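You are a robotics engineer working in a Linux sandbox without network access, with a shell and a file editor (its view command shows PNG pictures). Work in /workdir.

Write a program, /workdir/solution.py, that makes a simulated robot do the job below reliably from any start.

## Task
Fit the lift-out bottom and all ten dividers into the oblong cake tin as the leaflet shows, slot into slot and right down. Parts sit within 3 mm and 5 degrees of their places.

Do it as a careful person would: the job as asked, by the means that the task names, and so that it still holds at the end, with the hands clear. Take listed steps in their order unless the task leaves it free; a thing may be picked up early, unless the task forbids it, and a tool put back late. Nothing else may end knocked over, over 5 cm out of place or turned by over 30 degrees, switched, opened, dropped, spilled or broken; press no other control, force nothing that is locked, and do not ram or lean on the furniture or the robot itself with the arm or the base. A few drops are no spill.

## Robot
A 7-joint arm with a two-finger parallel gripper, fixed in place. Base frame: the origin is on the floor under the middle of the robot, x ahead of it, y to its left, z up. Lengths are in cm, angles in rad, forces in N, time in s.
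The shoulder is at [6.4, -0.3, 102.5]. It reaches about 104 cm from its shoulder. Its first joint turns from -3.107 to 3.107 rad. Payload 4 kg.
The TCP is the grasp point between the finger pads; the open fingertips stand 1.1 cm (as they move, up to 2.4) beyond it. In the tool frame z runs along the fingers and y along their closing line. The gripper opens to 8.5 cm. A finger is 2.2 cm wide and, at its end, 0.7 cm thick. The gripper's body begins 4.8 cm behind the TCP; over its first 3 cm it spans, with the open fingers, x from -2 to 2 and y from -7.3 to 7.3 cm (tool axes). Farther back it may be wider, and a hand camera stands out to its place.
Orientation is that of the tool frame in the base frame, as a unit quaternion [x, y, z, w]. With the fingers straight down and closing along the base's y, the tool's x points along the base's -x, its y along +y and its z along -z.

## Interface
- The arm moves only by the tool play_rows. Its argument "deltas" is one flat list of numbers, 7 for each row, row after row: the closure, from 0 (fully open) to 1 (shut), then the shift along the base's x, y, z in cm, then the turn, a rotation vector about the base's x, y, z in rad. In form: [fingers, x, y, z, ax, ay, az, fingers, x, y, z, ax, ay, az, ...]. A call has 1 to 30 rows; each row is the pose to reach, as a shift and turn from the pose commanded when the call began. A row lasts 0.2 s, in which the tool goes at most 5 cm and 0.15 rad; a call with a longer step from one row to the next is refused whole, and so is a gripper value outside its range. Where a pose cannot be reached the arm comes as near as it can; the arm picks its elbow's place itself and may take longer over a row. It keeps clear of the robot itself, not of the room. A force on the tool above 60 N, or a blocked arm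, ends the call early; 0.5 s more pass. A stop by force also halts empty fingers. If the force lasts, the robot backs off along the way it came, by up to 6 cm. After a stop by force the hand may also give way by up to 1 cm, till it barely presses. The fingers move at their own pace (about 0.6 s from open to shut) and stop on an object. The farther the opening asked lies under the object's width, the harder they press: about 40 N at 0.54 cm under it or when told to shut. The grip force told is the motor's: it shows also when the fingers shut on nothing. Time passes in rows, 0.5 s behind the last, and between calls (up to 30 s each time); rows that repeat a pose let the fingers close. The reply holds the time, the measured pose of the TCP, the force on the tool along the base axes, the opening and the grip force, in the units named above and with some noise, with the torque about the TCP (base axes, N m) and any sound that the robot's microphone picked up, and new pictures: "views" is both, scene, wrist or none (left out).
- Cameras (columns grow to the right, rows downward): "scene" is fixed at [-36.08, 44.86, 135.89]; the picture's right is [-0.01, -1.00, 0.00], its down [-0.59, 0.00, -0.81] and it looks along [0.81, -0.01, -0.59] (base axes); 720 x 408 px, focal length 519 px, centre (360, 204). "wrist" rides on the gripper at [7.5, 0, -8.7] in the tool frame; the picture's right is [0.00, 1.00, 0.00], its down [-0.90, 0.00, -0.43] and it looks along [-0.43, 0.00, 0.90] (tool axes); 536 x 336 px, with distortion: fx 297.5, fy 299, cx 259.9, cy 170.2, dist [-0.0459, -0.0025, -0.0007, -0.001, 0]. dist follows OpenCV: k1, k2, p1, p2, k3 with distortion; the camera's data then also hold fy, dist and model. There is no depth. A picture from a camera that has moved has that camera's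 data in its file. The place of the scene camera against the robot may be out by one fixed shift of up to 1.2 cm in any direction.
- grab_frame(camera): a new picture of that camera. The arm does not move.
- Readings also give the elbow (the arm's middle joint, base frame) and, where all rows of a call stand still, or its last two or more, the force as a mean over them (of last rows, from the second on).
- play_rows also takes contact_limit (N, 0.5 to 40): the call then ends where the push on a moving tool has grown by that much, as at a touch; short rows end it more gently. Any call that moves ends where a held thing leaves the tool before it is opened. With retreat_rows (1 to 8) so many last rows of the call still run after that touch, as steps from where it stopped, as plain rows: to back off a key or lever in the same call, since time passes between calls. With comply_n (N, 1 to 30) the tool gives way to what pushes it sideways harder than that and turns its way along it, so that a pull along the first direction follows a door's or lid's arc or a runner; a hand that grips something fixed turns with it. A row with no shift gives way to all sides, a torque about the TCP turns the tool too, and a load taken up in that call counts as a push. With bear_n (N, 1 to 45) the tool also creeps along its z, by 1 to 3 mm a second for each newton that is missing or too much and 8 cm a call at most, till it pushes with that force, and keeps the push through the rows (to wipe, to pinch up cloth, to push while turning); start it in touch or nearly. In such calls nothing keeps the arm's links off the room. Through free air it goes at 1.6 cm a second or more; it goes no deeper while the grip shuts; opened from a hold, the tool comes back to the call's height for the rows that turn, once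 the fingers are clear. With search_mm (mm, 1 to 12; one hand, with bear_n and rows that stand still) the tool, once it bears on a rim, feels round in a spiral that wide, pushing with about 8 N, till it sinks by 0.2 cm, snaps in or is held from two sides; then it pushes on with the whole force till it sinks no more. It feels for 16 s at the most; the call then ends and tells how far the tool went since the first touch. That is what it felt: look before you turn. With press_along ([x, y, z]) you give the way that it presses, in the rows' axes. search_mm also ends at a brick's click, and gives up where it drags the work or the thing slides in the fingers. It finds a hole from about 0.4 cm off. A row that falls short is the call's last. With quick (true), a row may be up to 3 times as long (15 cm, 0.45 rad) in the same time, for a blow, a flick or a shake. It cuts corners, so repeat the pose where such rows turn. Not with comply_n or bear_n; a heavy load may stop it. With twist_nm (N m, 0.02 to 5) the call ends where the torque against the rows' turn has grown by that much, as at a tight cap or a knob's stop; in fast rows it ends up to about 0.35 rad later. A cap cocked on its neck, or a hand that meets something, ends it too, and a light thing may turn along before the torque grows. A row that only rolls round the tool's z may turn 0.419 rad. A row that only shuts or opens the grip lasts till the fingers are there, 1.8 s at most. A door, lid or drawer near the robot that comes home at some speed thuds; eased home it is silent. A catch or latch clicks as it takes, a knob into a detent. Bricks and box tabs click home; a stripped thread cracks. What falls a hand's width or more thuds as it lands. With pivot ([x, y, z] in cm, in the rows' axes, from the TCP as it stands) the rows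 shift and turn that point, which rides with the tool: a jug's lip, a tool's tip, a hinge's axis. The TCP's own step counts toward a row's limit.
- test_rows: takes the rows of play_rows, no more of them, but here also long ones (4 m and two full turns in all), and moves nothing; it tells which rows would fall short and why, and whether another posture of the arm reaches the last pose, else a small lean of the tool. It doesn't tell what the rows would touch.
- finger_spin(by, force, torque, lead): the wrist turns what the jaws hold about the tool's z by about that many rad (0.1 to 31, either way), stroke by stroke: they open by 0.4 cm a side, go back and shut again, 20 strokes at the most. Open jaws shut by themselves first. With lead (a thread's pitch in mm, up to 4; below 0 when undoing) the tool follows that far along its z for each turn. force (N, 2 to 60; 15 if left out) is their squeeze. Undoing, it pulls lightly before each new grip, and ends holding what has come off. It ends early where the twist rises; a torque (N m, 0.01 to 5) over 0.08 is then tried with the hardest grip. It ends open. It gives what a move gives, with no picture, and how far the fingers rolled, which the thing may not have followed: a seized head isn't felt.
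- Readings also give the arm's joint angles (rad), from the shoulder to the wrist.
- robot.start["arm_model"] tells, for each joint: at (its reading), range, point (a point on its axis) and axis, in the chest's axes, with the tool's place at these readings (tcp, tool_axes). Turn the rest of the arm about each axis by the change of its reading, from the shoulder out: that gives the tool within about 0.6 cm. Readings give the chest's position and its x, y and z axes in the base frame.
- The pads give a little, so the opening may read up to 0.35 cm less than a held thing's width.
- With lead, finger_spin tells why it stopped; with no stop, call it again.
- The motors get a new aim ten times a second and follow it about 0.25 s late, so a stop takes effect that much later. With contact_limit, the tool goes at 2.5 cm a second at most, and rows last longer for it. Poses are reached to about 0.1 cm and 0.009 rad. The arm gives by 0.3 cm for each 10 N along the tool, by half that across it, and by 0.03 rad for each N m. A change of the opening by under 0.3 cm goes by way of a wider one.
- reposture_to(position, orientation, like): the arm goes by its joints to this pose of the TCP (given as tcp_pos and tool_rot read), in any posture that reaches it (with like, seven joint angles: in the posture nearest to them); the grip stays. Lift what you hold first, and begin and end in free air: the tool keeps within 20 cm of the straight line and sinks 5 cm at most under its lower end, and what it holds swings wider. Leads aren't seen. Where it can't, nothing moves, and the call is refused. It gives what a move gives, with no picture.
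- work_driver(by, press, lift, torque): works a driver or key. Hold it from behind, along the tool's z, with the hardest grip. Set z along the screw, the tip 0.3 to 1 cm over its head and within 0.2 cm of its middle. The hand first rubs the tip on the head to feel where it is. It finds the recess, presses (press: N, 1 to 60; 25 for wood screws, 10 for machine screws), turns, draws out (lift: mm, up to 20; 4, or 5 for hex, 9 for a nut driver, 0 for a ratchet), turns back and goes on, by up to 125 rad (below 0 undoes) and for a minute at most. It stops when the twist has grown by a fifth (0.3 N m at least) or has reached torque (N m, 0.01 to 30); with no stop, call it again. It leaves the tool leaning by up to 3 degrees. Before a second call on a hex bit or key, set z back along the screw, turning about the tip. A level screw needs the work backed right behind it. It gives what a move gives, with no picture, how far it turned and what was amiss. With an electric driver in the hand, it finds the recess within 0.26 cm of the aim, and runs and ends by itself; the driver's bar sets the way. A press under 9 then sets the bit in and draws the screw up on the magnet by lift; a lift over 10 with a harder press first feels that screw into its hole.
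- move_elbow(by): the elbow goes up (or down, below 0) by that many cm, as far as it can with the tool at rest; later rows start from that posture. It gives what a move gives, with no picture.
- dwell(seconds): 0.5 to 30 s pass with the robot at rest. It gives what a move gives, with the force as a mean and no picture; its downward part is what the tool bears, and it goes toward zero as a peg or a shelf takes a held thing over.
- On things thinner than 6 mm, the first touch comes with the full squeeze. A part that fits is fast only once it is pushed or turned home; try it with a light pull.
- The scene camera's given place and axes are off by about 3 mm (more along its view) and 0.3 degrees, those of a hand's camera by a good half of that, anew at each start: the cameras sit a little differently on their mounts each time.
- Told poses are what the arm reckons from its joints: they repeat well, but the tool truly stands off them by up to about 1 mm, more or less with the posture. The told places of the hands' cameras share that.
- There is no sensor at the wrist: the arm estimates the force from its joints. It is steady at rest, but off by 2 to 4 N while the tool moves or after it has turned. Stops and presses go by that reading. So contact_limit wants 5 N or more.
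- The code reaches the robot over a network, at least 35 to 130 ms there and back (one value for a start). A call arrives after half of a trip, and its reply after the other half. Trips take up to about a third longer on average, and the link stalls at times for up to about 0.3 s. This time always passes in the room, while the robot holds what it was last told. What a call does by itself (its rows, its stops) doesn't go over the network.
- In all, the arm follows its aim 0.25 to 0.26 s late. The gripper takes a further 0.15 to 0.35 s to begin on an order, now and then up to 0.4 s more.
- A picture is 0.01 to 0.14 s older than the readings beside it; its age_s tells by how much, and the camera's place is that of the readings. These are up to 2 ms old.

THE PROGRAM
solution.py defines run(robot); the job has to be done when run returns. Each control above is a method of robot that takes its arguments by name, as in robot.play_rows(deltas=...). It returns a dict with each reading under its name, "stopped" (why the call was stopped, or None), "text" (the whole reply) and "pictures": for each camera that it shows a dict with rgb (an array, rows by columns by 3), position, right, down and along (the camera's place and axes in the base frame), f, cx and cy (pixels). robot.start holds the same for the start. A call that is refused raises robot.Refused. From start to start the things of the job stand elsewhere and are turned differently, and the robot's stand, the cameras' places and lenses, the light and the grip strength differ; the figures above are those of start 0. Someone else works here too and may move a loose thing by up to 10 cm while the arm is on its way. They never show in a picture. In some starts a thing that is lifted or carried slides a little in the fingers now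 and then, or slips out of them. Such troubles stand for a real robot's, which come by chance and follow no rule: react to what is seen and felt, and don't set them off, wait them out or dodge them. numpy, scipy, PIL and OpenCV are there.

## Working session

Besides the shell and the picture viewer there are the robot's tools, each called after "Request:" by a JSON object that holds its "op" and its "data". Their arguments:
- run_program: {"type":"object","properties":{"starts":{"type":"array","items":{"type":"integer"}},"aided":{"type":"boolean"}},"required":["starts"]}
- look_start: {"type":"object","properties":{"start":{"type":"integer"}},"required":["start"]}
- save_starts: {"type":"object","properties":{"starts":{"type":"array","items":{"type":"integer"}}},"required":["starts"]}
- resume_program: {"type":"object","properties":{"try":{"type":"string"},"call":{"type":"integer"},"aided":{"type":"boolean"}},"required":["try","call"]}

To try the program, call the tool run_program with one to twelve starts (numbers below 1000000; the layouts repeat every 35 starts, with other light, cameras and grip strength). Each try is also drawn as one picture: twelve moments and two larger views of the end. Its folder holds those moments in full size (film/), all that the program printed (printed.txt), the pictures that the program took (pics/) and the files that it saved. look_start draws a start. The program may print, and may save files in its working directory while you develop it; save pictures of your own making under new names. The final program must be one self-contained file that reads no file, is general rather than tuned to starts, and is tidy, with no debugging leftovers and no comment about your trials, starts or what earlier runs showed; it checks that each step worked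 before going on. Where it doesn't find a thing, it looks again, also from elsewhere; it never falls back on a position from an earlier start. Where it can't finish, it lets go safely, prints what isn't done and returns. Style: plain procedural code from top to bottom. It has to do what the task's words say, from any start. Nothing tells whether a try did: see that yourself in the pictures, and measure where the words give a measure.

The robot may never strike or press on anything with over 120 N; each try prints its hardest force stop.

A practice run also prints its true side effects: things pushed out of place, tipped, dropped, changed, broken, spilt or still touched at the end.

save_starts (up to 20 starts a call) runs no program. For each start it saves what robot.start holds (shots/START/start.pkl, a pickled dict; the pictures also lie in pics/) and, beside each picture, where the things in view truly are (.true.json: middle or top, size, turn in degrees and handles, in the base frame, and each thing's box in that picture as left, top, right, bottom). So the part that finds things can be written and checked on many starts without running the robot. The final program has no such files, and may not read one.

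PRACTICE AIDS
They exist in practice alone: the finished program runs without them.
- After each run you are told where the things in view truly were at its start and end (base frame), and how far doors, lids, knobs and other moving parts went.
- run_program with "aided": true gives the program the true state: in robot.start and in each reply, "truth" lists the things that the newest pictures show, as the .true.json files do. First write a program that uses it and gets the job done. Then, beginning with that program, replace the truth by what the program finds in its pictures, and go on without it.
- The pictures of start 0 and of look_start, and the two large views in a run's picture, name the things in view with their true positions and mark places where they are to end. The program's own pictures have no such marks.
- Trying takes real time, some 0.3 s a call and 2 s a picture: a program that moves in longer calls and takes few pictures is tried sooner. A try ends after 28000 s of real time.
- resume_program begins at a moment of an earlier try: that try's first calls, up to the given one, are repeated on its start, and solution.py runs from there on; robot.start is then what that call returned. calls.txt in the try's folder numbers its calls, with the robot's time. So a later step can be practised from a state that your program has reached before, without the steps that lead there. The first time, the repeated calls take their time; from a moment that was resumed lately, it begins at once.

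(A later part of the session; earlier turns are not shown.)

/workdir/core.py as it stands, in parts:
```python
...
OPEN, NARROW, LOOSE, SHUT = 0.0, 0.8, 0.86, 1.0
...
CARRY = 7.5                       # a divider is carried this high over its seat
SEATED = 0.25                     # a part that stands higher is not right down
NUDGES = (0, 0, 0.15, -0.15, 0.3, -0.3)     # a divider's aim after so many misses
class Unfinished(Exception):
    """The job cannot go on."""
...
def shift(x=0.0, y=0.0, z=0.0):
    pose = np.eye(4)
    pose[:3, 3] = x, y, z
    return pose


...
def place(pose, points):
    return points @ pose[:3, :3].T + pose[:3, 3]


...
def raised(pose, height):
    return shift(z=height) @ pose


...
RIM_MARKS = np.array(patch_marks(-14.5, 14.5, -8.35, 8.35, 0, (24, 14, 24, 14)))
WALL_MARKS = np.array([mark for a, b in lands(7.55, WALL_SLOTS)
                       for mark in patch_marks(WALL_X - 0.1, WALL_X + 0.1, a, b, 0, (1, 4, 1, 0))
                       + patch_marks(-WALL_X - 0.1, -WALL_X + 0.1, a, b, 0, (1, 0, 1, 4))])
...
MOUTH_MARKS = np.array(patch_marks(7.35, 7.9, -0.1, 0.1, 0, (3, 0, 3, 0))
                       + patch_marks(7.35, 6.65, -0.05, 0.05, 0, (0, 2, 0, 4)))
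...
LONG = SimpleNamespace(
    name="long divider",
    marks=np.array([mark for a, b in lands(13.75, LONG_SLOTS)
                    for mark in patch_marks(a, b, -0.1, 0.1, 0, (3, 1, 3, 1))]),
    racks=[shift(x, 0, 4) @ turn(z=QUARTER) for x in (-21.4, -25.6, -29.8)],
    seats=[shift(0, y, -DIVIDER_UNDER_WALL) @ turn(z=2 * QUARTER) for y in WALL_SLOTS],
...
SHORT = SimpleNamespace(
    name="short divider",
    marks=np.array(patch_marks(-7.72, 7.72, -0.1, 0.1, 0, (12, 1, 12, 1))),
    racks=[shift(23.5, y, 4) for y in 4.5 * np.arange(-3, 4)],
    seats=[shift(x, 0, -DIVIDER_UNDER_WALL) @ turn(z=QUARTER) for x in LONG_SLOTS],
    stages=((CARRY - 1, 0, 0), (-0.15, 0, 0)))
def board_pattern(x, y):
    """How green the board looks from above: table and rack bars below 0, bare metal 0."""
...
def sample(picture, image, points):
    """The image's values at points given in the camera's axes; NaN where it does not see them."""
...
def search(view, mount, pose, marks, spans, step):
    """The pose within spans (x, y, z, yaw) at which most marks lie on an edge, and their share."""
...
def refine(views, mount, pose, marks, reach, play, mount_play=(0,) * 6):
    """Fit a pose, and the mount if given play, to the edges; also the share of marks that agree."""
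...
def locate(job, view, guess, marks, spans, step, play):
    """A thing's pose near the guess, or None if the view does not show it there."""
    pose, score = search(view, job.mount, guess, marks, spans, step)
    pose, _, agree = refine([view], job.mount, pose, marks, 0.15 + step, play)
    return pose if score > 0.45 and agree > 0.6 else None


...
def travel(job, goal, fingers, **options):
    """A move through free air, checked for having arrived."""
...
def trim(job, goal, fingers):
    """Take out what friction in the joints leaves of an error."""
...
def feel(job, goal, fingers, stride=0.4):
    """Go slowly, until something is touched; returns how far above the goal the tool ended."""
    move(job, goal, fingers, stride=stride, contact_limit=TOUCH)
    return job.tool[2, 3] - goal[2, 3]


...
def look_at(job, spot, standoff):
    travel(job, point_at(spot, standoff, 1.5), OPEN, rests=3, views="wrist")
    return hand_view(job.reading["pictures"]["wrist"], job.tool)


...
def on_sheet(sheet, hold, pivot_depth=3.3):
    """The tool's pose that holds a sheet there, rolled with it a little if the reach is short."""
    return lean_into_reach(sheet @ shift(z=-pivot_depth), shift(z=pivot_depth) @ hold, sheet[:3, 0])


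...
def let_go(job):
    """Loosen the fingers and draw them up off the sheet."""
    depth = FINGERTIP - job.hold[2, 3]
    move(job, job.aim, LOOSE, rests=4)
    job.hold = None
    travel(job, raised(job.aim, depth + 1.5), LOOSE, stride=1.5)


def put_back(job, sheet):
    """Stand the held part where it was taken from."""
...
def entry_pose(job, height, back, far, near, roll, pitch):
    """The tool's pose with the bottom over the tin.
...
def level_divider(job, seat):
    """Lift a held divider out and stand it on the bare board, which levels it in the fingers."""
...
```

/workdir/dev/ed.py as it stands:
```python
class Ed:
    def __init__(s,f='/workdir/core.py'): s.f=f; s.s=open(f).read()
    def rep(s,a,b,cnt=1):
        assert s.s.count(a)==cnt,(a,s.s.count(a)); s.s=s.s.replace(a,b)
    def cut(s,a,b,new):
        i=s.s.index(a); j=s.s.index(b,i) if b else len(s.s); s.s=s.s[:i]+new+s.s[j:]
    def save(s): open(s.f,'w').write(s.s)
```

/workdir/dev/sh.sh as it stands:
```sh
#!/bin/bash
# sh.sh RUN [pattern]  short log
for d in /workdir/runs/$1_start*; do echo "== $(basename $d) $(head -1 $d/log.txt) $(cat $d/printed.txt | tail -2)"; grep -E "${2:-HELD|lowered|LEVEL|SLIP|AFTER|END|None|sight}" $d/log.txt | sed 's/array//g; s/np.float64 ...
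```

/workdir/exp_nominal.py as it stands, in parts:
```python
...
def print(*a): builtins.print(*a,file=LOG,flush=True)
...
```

```bash
cd /workdir && cp core.py dev/core_v4.py && cat > dev/edit7.py <<'EOF'
import sys; sys.path.insert(0,'/workdir/dev')
from ed import Ed
e=Ed()
e.rep('''    stages=((CARRY - 1, 0.06, 0.045), (3.9, 0.06, 0.045), (1.35, 0.06, 0.045),
            (1.35, -0.06, 0.023), (1.15, -0.06, 0), (-0.15, 0, 0)))''',
'''    stages=((CARRY - 1, 0.08, 0.045), (3.9, 0.08, 0.045), (1.35, 0.08, 0.045),
            (1.35, -0.05, 0.023), (1.15, -0.05, 0), (-0.15, 0, 0)))''')
e.rep('''    patterns = {yaw: board_pattern(x * np.cos(yaw) + y * np.sin(yaw), y * np.cos(yaw) - x * np.sin(yaw))
''','''    patterns = {yaw: board_pattern(x * np.cos(yaw) + y * np.sin(yaw),
                                   y * np.cos(yaw) - x * np.sin(yaw))
''')
e.rep('''"""A hand camera picture as its blue channel, in which metal is bright, less the open fingers."""''',
'''"""A hand camera picture's blue channel, in which metal is bright, less the open fingers."""''')
e.rep('''    """For the marks with an edge within reach: the plane through it and the camera, and its distance."""''',
'''    """For marks with an edge within reach: its distance and the plane through it and the camera."""''')
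e.rep('''    level = sample(view.picture, view.blue, place(seen, marks[:, :1] + marks[:, 1:] * across[:, None]))
''','''    crossings = marks[:, :1] + marks[:, 1:] * across[:, None]
    level = sample(view.picture, view.blue, place(seen, crossings))
''')
e.rep('''            tin, _ = search(look_at(job, spot, standoff), job.mount, tin, RIM_MARKS, (6, 6, 5, 0.09), 0.4)
''','''            view = look_at(job, spot, standoff)
            tin, _ = search(view, job.mount, tin, RIM_MARKS, (6, 6, 5, 0.09), 0.4)
''')
e.rep('''            free = refine([view], job.mount, bottom, WALL_MARKS, 0.4, (1, 1, 1, 0.02, 0.02, 0.05))[0]
''','''            free, *_ = refine([view], job.mount, bottom, WALL_MARKS, 0.4, ANY_POSE)
''')
e.rep('''LEVEL = (1, 1, 0, 0, 0, 0.05)
ANY_HEIGHT = (1, 1, 1, 0, 0, 0.05)
UNTURNED = (1, 1, 0, 0, 0, 0)
''','''# How freely a fit may shift a pose along, and turn it about, its x, y and z.
UNTURNED = (1, 1, 0, 0, 0, 0)
LEVEL = (1, 1, 0, 0, 0, 0.05)
ANY_HEIGHT = (1, 1, 1, 0, 0, 0.05)
ANY_POSE = (1, 1, 1, 0.02, 0.02, 0.05)
''')
e.rep('''    sheet = locate(job, view, job.tool @ inv(job.hold), MOUTH_MARKS, (0.6, 0.25, 0, 0), 0.05, UNTURNED)
''','''    held = job.tool @ inv(job.hold)
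    sheet = locate(job, view, held, MOUTH_MARKS, (0.6, 0.25, 0, 0), 0.05, UNTURNED)
''')
e.save()
EOF
python3 dev/edit7.py && awk 'length>100{print FILENAME": "FNR": "length}' core.py; python3 -m pyflakes core.py 2>&1 | head; python3 -m py_compile core.py; cat dev/exp_head.py; ls runs | tail -5; ls runs/020_start1
```

```text
python3.13: No module named pyflakes
# ======== experiment head ========
np.set_printoptions(suppress=True,precision=2,linewidth=220,floatmode='fixed')
_B=turn(z=-np.pi/4)[:3,:3]; _O=np.zeros(3)
def bf(p): return (np.array(p)-_O)@_B
def mk(robot,U0,V0):
    global _O
    _O=_B@[U0,V0,0]
    job=SimpleNamespace(robot=robot,mount=np.eye(4),hold=None); note_reading(job,robot.start); job.aim=job.tool
    return job
def dv(pose,u=0,v=0,z=0): return shift(*(_B@[u,v,z]))@pose
def state(job,tag=''):
    th=job.robot.grab_frame(camera='scene').get('truth',[])
    me=bf(job.tool[:3,3]); out=[]
    for key in('long divider','lift-out','cake tin'):
        c=[t for t in th if key in t['name']]
        if c:
            t=min(c,key=lambda t:norm((bf(t['centre'])-me)[:2])); out.append(f"{key[:4]} {bf(t['centre'])} y{(t['yaw']+90)%90-45:.0f} t{t['tilt']}")
    print(tag,'tcp',me,'F',np.round(np.array(job.reading['wrist_force'])@_B).astype(int),'|',' | '.join(out),'STOP' if job.reading['stopped'] else '')
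029_start12
029_start15
029_start29
029_start30
029_start4
calls.txt
film
film.png
log.txt
pics
printed.txt
solution.py
```

```bash
cd /workdir && cat > dev/e4.py <<'EOF'

# ---- forced failures
_F={'b':1,'L':1,'S':1}
_lb=lower_bottom
def lower_bottom(job):
    if _F['b']:
        _F['b']=0
        start = entry_pose(job, 5.0, 0.6, 0.5, 0.3, 0.085, 0.07)
        travel(job, start, SHUT, stride=1.2)
        feel(job, entry_pose(job, 2.2, 0.6, 0.5, 0.3, 0.085, 0.07), SHUT, stride=0.3)
        travel(job, entry_pose(job, 8.0, 0.3, 0, 0, 0, 0), SHUT, stride=0.7)
        return False
    return _lb(job)
_id=insert_divider
def insert_divider(job,kind,slots):
    k='L' if kind is LONG else 'S'
    if _F[k]:
        _F[k]=0
        _J['hold']=job.hold
        seat=job.bottom@slots
        travel(job,on_sheet(raised(seat,CARRY),job.hold,1.0),SHUT)
        level_divider(job,seat)
        return False
    if k=='S' and slots is SHORT.seats[2]:
        travel(job,on_sheet(raised(job.bottom@slots,CARRY),job.hold,1.0),SHUT)
        raise Unfinished('forced')
    return _id(job,kind,slots)
EOF
cat core.py dev/harness.py dev/e4.py > solution.py && python3 -m py_compile solution.py && echo ok
```

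```text
ok
```

Request:
{"op": "run_program", "data": {"starts": [0,13,22], "aided": true}}

```text
start 0: the program ran to its end; ended at 421 s after 187 calls; force stops 0; side effects: none; picture: runs/030_start0/film.png
truly, at the start (base frame, cm): lift-out bottom middle [28.6, 44.2, 77.1], turned -45.0 degrees; long divider middle [16.8, 70.2, 76.2], turned 45.0 degrees; long divider middle [19.7, 67.2, 76.2], turned 45.0 degrees; long divider middle [22.7, 64.3, 76.2], turned 45.0 degrees; short divider middle [44.9, 23.0, 76.2], turned -45.0 degrees; short divider middle [48.1, 26.2, 76.2], turned -45.0 degrees; short divider middle [51.3, 29.3, 76.2], turned -45.0 degrees; short divider middle [54.4, 32.5, 76.2], turned -45.0 degrees; short divider middle [57.6, 35.7, 76.2], turned -45.0 degrees; short divider middle [60.8, 38.9, 76.2], turned -45.0 degrees; short divider middle [64.0, 42.1, 76.2], turned -45.0 degrees; divider board middle [37.8, 49.1, 74.3], turned -45.0 degrees; oblong cake tin middle [41.6, 57.1, 76.4], turned -45.0 degrees
truly, at the end (base frame, cm): lift-out bottom middle [41.7, 57.2, 77.4], turned -45.0 degrees; long divider middle [38.9, 54.5, 76.7], turned 135.0 degrees; long divider middle [41.7, 57.2, 76.7], turned 135.0 degrees; long divider middle [44.4, 60.0, 76.7], turned 135.0 degrees; short divider middle [34.2, 64.7, 76.7], turned 45.0 degrees; short divider middle [36.7, 62.2, 76.7], turned 45.0 degrees; short divider middle [39.2, 59.7, 76.7], turned 45.0 degrees; short divider middle [54.4, 32.5, 76.2], turned -45.0 degrees; short divider middle [57.6, 35.7, 76.2], turned -45.0 degrees; short divider middle [60.8, 38.9, 76.2], turned -45.0 degrees; short divider middle [64.0, 42.1, 76.2], turned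 -45.0 degrees; oblong cake tin middle [41.5, 57.2, 76.4], turned -45.0 degrees; divider board middle [37.8, 49.1, 74.3], turned -45.0 degrees; leaflet middle [54.5, 79.0, 86.3], turned -38.0 degrees; wash tray middle [12.2, 88.5, 75.5], turned -45.0 degrees; orange t-shirt middle [21.0, 97.4, 76.0], its own corners (two of the hem, then the upper outer ends) [[22.8, 92.8, 73.6], [21.5, 98.9, 76.1], [21.0, 84.9, 73.6], [29.1, 101.2, 73.5]], the middle of its top edge [8.5, 96.2, 73.7], 20% lying open
Not finished: forced. Still to be fitted: 5 x short divider.

start 13: the program ran to its end; ended at 497 s after 215 calls; force stops 0; side effects: none; picture: runs/030_start13/film.png
truly, at the start (base frame, cm): lift-out bottom middle [42.8, 37.1, 77.1], turned -45.0 degrees; long divider middle [30.9, 63.1, 76.2], turned 45.0 degrees; long divider middle [33.9, 60.2, 76.2], turned 45.0 degrees; long divider middle [36.8, 57.2, 76.2], turned 45.0 degrees; short divider middle [59.0, 15.9, 76.2], turned -45.0 degrees; short divider middle [62.2, 19.1, 76.2], turned -45.0 degrees; short divider middle [65.4, 22.3, 76.2], turned -45.0 degrees; short divider middle [68.6, 25.5, 76.2], turned -45.0 degrees; short divider middle [71.8, 28.6, 76.2], turned -45.0 degrees; short divider middle [75.0, 31.8, 76.2], turned -45.0 degrees; short divider middle [78.1, 35.0, 76.2], turned -45.0 degrees
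truly, at the end (base frame, cm): lift-out bottom middle [55.8, 50.1, 77.4], turned -45.0 degrees; long divider middle [52.9, 47.4, 76.7], turned 135.0 degrees; long divider middle [55.7, 50.1, 76.7], turned 135.0 degrees; long divider middle [58.5, 52.9, 76.7], turned 135.0 degrees; short divider middle [61.3, 17.0, 75.7], turned -45.0 degrees; short divider middle [48.3, 57.6, 76.7], turned 45.0 degrees; short divider middle [50.8, 55.1, 76.7], turned 45.0 degrees; short divider middle [53.2, 52.7, 76.7], turned 45.0 degrees; short divider middle [71.8, 28.6, 76.2], turned -45.0 degrees; short divider middle [75.0, 31.8, 76.2], turned -45.0 degrees; short divider middle [78.1, 35.0, 76.2], turned -45.0 degrees; oblong cake tin middle [55.6, 50.1, 76.4], turned -45.0 degrees; divider board middle [52.0, 42.1, 74.3], turned -45.0 degrees; leaflet middle [70.5, 69.5, 86.3], turned -42.0 degrees; wash tray middle [26.3, 81.5, 75.5], turned -45.0 degrees; orange t-shirt middle [35.2, 90.4, 76.0], its own corners (two of the hem, then the upper outer ends) [[36.9, 85.7, 73.6], [35.7, 91.8, 76.1], [35.2, 77.8, 73.6], [43.2, 94.1, 73.5]], the middle of its top edge [22.7, 89.2, 73.7], 20% lying open
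Not finished: forced. Still to be fitted: 5 x short divider.

start 22: the program ran to its end; ended at 427 s after 190 calls; force stops 0; side effects: none; picture: runs/030_start22/film.png
truly, at the start (base frame, cm): lift-out bottom middle [28.6, 37.1, 77.1], turned -45.0 degrees; long divider middle [16.8, 63.1, 76.2], turned 45.0 degrees; long divider middle [19.7, 60.2, 76.2], turned 45.0 degrees; long divider middle [22.7, 57.2, 76.2], turned 45.0 degrees; short divider middle [44.9, 15.9, 76.2], turned -45.0 degrees; short divider middle [48.1, 19.1, 76.2], turned -45.0 degrees; short divider middle [51.3, 22.3, 76.2], turned -45.0 degrees; short divider middle [54.4, 25.5, 76.2], turned -45.0 degrees; short divider middle [57.6, 28.6, 76.2], turned -45.0 degrees; short divider middle [60.8, 31.8, 76.2], turned -45.0 degrees; short divider middle [64.0, 35.0, 76.2], turned -45.0 degrees; folded maroon t-shirt middle [71.2, 11.4, 76.1], turned -44.0 degrees; folded grey t-shirt middle [71.5, 12.4, 74.0], turned -46.0 degrees
truly, at the end (base frame, cm): lift-out bottom middle [41.7, 49.9, 77.4], turned -45.0 degrees; long divider middle [39.0, 47.2, 76.7], turned 135.0 degrees; long divider middle [41.7, 49.9, 76.7], turned 135.0 degrees; long divider middle [44.5, 52.7, 76.7], turned 135.0 degrees; short divider middle [34.3, 57.3, 76.7], turned 45.0 degrees; short divider middle [36.8, 54.8, 76.7], turned 45.0 degrees; short divider middle [39.3, 52.4, 76.7], turned 45.0 degrees; short divider middle [54.5, 25.5, 76.2], turned -45.0 degrees; short divider middle [57.6, 28.6, 76.2], turned -45.0 degrees; short divider middle [60.8, 31.8, 76.2], turned -45.0 degrees; short divider middle [64.0, 35.0, 76.2], turned -45.0 degrees; oblong cake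 tin middle [41.6, 49.9, 76.4], turned -45.0 degrees; divider board middle [37.8, 42.1, 74.3], turned -45.0 degrees; leaflet middle [58.8, 67.8, 86.3], turned -55.0 degrees; wash tray middle [12.2, 81.5, 75.5], turned -45.0 degrees; orange t-shirt middle [21.0, 90.4, 76.0], its own corners (two of the hem, then the upper outer ends) [[22.8, 85.7, 73.6], [21.5, 91.8, 76.1], [21.0, 77.8, 73.6], [29.1, 94.1, 73.5]], the middle of its top edge [8.5, 89.2, 73.7], 20% lying open
Not finished: forced. Still to be fitted: 5 x short divider.
```

```bash
cd /workdir && dev/sh.sh 030 'SLIP|AFTER|take|DRAWN|PUTBACK|seen False|lowered|LEVELLED|press|END|None'
```

```text
== 030_start0 STAND -8 61.5 Not finished: forced. Still to be fitted: 5 x short divider.
  press 0.14 call 6
  take [ 10.76 -10.06  79.99  -0.15] [-0.01  0.01 -0.00] call 17 ff 34.5
  PUTBACK call 26
  locate 48 None score 0.38 agree 0.36
  locate 48 None score 0.42 agree 0.42
  take [ 10.65 -10.03  79.99  -0.29] [ 0.01 -0.03  0.00] call 33 ff 34.7
  bottom lowered True call 44
  take [-21.47  -0.02  78.19  -0.18] [ 0.00 -0.00  0.00] call 51 ff 33.7
  LEVELLED dz 0.00 call 59
  PUTBACK call 63
  take [-21.54  -0.06  78.19  -0.14] [ 0.02  0.02 -0.01] call 69 ff 33.7
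  lowered 0.01 call 79
  press 0.01 call 84
  take [-25.68  -0.03  78.19  -0.16] [-0.05 -0.02  0.00] call 89 ff 33.9
  lowered 0.02 call 98
  press 0.01 call 103
  take [-29.89  -0.02  78.19  -0.12] [-0.04 -0.00  0.00] call 108 ff 33.7
  lowered 0.01 call 120
  press -0.01 call 125
  take [ 23.48 -13.47  78.19  -0.12] [-0.03  0.08  0.01] call 130 ff 33.4
  LEVELLED dz 0.02 call 138
  PUTBACK call 142
  take [ 23.53 -13.42  78.19  -0.23] [-0.00  0.02 -0.01] call 149 ff 33.4
  lowered 0.06 call 153
  press 0.00 call 158
  take [23.50 -8.98 78.19 -0.13] [ 0.02  0.03 -0.00] call 163 ff 33.2
  lowered 0.01 call 167
  press -0.01 call 172
  take [23.47 -4.47 78.19 -0.17] [-0.06  0.01 -0.00] call 179 ff 33.1
END cpu 6 [('li', 77.4, 0), ('lo', 76.7, 0), ('sh', 76.2, 0), ('sh', 76.7, 0)]
== 030_start13 STAND 7 66.5 Not finished: forced. Still to be fitted: 5 x short divider.
  press 0.11 call 6
  take [10.85 -9.91 79.98  0.01] [-0.04  0.03 -0.00] call 14 ff 23.7
  PUTBACK call 23
  locate 48 None score 0.37 agree 0.36
  locate 48 None score 0.39 agree 0.40
  take [ 10.77 -10.01  79.98  -0.03] [-0.02  0.04 -0.00] call 30 ff 23.6
SLIP call 33 t 98.8 since grip 6.8 tcp [10.92  7.79 87.79] stopped in row 17: the held thing left the tool; the commanded pose is now the measured one
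   AFTER [('li', ([  0.35, -12.19,  77.10]), -33.0, 0), ('sh', ([ 24.32, -13.40,  76.20]), -45.0, 6)]
  locate 48 None score 0.36 agree 0.38
  locate 48 None score 0.38 agree 0.44
  take [13.96 -9.33 79.98 11.61] [-0.05  0.01 -0.00] call 45 ff 22.8
  DRAWN call 48
  take [ 10.86 -10.12  79.98   0.47] [-0.03  0.02  0.00] call 53 ff 24.0
  bottom lowered True call 64
  take [-21.34   0.06  78.18  -0.04] [-0.02 -0.02 -0.00] call 71 ff 22.9
  LEVELLED dz 0.03 call 79
  PUTBACK call 85
  take [-21.36   0.00  78.18  -0.14] [-0.01  0.04  0.00] call 89 ff 23.1
  lowered 0.04 call 98
  press -0.11 call 103
  take [-25.56   0.08  78.18  -0.04] [ 0.01 -0.02  0.00] call 108 ff 23.0
SLIP call 109 t 260.2 since grip 1.5 tcp [-25.62   0.06  80.58] None
   AFTER [('sh', ([ 24.32, -13.40,  76.20]), -45.0, 6)]
  take [-25.61   0.16  78.18  -0.07] [-0.05  0.01  0.00] call 116 ff 23.4
  lowered 0.01 call 125
  press -0.01 call 130
  take [-29.72   0.08  78.18  -0.04] [ 0.01  0.03 -0.00] call 135 ff 23.2
  lowered 0.02 call 144
  press 0.02 call 149
  take [ 24.42 -13.10  78.18   0.01] [-0.03  0.05 -0.00] call 154 ff 22.4
  LEVELLED dz -0.02 call 162
  PUTBACK call 167
  locate 26 None score 0.40 agree 0.40
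  locate 26 None score 0.40 agree 0.48
  take [23.60 -8.59 78.18  0.10] [0.02 0.03 0.00] call 173 ff 22.8
  lowered 0.01 call 177
  press -0.03 call 182
  locate 26 None score 0.45 agree 0.52
  locate 26 None score 0.46 agree 0.46
  take [23.60 -4.43 78.18  0.00] [-0.01  0.06  0.00] call 189 ff 22.9
  lowered 0.01 call 194
  press -0.01 call 199
  locate 26 None score 0.19 agree 0.19
  locate 26 None score 0.17 agree 0.17
  take [23.60  0.06 78.18 -0.00] [-0.01 -0.04  0.00] call 207 ff 22.9
END cpu 8 [('li', 77.4, 0), ('lo', 76.7, 0), ('sh', 75.7, 90), ('sh', 76.2, 0), ('sh', 76.7, 0)]
== 030_start22 STAND -3 56.5 Not finished: forced. Still to be fitted: 5 x short divider.
  press 0.59 call 6
  take [10.83 -9.83 80.06  0.20] [-0.01  0.01  0.00] call 17 ff 32.4
  PUTBACK call 27
  locate 48 None score 0.37 agree 0.38
  locate 48 None score 0.37 agree 0.38
  take [10.86 -9.80 80.06  0.25] [ 0.03  0.02 -0.00] call 34 ff 32.1
  bottom lowered True call 47
  take [-21.47   0.08  78.26   0.20] [-0.02 -0.03 -0.00] call 54 ff 32.0
  LEVELLED dz 0.52 call 62
  PUTBACK call 67
  take [-21.47   0.10  78.26   0.21] [-0.03  0.04  0.00] call 72 ff 32.2
  lowered -0.00 call 81
  press -0.05 call 86
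  take [-25.66   0.06  78.26   0.23] [0.01 0.01 0.00] call 91 ff 32.2
  lowered 0.54 call 100
  press -0.01 call 105
  take [-29.86   0.06  78.26   0.19] [ 0.02  0.01 -0.00] call 110 ff 31.9
  lowered -0.00 call 122
  press -0.04 call 127
  take [ 23.59 -13.36  78.26   0.24] [-0.00  0.00 -0.00] call 134 ff 31.3
  LEVELLED dz 0.01 call 142
  PUTBACK call 147
  take [ 23.56 -13.31  78.26   0.24] [-0.02  0.05  0.00] call 151 ff 31.3
  lowered 0.00 call 156
  press -0.02 call 161
  take [23.58 -8.85 78.26  0.23] [ 0.01 -0.01  0.00] call 168 ff 31.2
  lowered 0.67 call 172
  press -0.03 call 177
  take [23.55 -4.36 78.26  0.24] [-0.03  0.00 -0.00] call 182 ff 31.4
END cpu 6 [('li', 77.4, 0), ('lo', 76.7, 0), ('sh', 76.2, 0), ('sh', 76.7, 0)]
```

View /workdir/runs/030_start13/film.png

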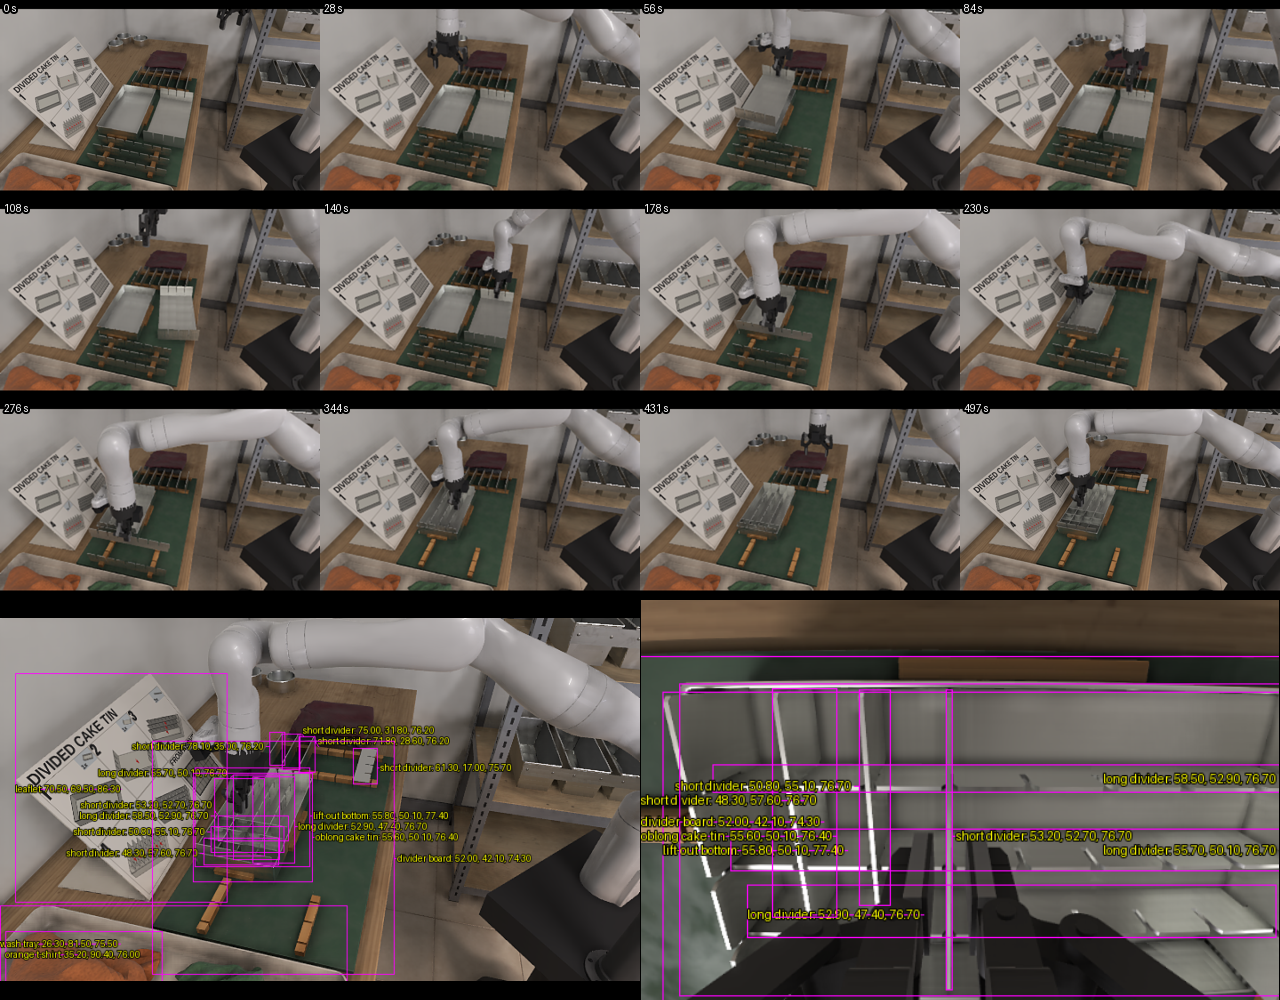

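```bash
cd /workdir && grep -n -B6 -A3 'SLIP call 33' runs/030_start13/log.txt | cut -c1-200; grep -A14 'take \[ 24.42' runs/030_start13/log.txt | cut -c1-200; sed -n 28,36p runs/030_start13/calls.txt | cut -c1-250; grep -h SLIP runs/*/log.txt | cut -c1-150
```

```text
38-    . 28 86.4 [ 10.88 -10.15  84.18] e [0.11 0.01 0.00] [-1 -5 -1] F [ 0 -1  2] op 1.68 
39-    . 29 89.8 [ 10.78 -10.17  78.13] e [ 0.00 -0.01 -0.05] [-1 -5 -1] F [ 0  2 -1] op 1.68 
40-    . 30 92.0 [ 10.78 -10.16  78.16] e [ 0.00 -0.00 -0.02] [-1 -5 -1] F [-1  2  2] op 0.2 
41-  take [ 10.77 -10.01  79.98  -0.03] [-0.02  0.04 -0.00] call 30 ff 23.6
42-  as seen True 1.00
43-    . 32 94.8 [ 10.78 -10.19  87.17] e [ 0.00 -0.01  0.04] [0 1 4] F [0 1 0] op 0.32 
44:SLIP call 33 t 98.8 since grip 6.8 tcp [10.92  7.79 87.79] stopped in row 17: the held thing left the tool; the commanded pose is now the measured one
45-   AFTER [('li', array([  0.35, -12.19,  77.10]), -33.0, 0), ('sh', array([ 24.32, -13.40,  76.20]), -45.0, 6)]
46-    . 36 102.3 [10.98  7.77 92.88] e [ 0.06 -0.02  0.09] [ 4 -2  0] F [-1  1  0] op 1.2 
47-    . 37 104.3 [-3.01  8.14 93.54] e [-0.01  0.02 -0.00] [-2  2  0] F [-2  0 -1] op 8.52 
  take [ 24.42 -13.10  78.18   0.01] [-0.03  0.05 -0.00] call 154 ff 22.4
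    . 155 359.9 [ 26.16 -12.88  80.62] e [-0.06  0.22 -0.03] [ 6 -4 -2] F [ 1 -1  0] op 0.2 
    . 156 361.7 [ 26.17 -13.08  86.65] e [-0.04  0.02  0.00] [-3  1  0] F [ 3 -2 -1] op 0.2 
    . 157 365.0 [-13.48  10.26  86.65] e [ 0.02  0.04 -0.00] [0 4 0] F [ 2 -2  0] op 0.2 
    . 158 366.2 [-13.48  10.25  87.72] e [0.02 0.03 0.07] [ 2  4 -2] F [ 0 -1 -2] op 0.2 
    . 159 368.5 [-3.01 -8.15 87.65] e [-0.03 -0.01  0.00] [-3  1  0] F [ 1 -1 -1] op 0.2 
    . 160 369.9 [-2.98 -8.14 82.10] e [ 0.00  0.00 -0.05] [-3  1 -2] F [ 0 -2 -2] op 0.2 
    . 161 373.7 [-2.99 -8.06 78.63] e [-0.01  0.08  1.48] [-1  1  0] F [ 0 -1  2] op 0.2 stopped in row 16: the force on the tool changed b
    . 162 375.9 [-2.96 -8.17 87.65] e [ 0.02 -0.03  0.02] [-3  1 -2] F [1 1 1] op 0.2 
  LEVELLED dz -0.02 call 162
    . 163 381.7 [ 26.23 -13.20  87.64] e [ 0.02 -0.10  0.01] [-1 -3  7] F [1 1 0] op 0.2 
    . 164 382.8 [ 26.22 -13.09  87.63] e [0.01 0.01 0.00] [-2 -1 -2] F [3 2 0] op 0.2 
    . 165 387.7 [ 26.23 -13.09  80.03] e [0.01 0.01 1.40] [-2 -1 -2] F [-1 -4  3] op 0.2 stopped in row 22: the force on the tool changed b
    . 166 389.6 [ 26.23 -13.08  80.03] e [0.00 0.01 0.00] [0 0 0] F [-1 -3  2] op 1.2 
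    . 167 391.0 [ 26.21 -13.11  83.47] e [-0.01 -0.02 -0.01] [0 0 0] F [-2 -2 -1] op 1.2 
28 86.4 s play_rows
29 89.8 s play_rows
30 92.0 s play_rows
31 92.2 s grab_frame
32 94.8 s play_rows
33 98.8 s play_rows
34 100.9 s dwell
35 101.0 s grab_frame
36 102.3 s play_rows
SLIP call 117 t 239.6 since grip 3.2 tcp [25.34 -8.91 86.71] stopped in row 5: the held thing left the tool; the commanded pose is now the measured on
SLIP call 202 t 429.0 since grip 1.2 tcp [25.30 13.57 80.70] None
SLIP call 211 t 444.5 since grip 2.8 tcp [25.30 13.55 86.65] None
SLIP call 19 t 53.4 since grip 2.8 tcp [ 10.84 -10.07  87.26] stopped in row 10: the held thing left the tool; the commanded pose is now the measured 
SLIP call 33 t 98.8 since grip 6.8 tcp [10.92  7.79 87.79] stopped in row 17: the held thing left the tool; the commanded pose is now the measured one
SLIP call 109 t 260.2 since grip 1.5 tcp [-25.62   0.06  80.58] None
```

```bash
cd /workdir && cat > dev/edit8.py <<'EOF'
import sys; sys.path.insert(0,'/workdir/dev')
from ed import Ed
e=Ed()
e.cut('def put_back(job, sheet):','# ---------------------------------------------------------------- the tin','''def put_back(job, sheet):
    """Stand the held part where it was taken from, feeling to both sides for a rack's slot."""
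    travel(job, on_sheet(raised(sheet, 9), job.hold), SHUT, stride=1.2)
    for aside in NUDGES[1:]:
        spot = sheet @ shift(y=aside)
        above = on_sheet(raised(spot, 4), job.hold)
        travel(job, above, SHUT, stride=1.2)
        trim(job, above, SHUT)
        if feel(job, on_sheet(spot, job.hold), SHUT) < 0.9:
            break
    let_go(job)


''')
e.rep('''        job.hold = None
        raise Slipped
''','''        print("A part has slipped out of the fingers.")
        job.hold = None
        raise Slipped
''')
e.rep('''        sideways = (left > 2.8) == (kind is LONG)
''','''        print(f"A {kind.name} stopped {left:.1f} cm over its seat and is lifted out again.")
        sideways = (left > 2.8) == (kind is LONG)
''')
e.rep('''            if height > SEATED:
''','''            if height > SEATED:
                print(f"A {kind.name} stands {height:.1f} cm too high and is taken again.")
''')
e.save()
EOF
python3 dev/edit8.py && awk 'length>100{print FILENAME": "FNR": "length}' core.py; cp core.py solution.py; python3 -m py_compile solution.py
```

```text
(no output)
```

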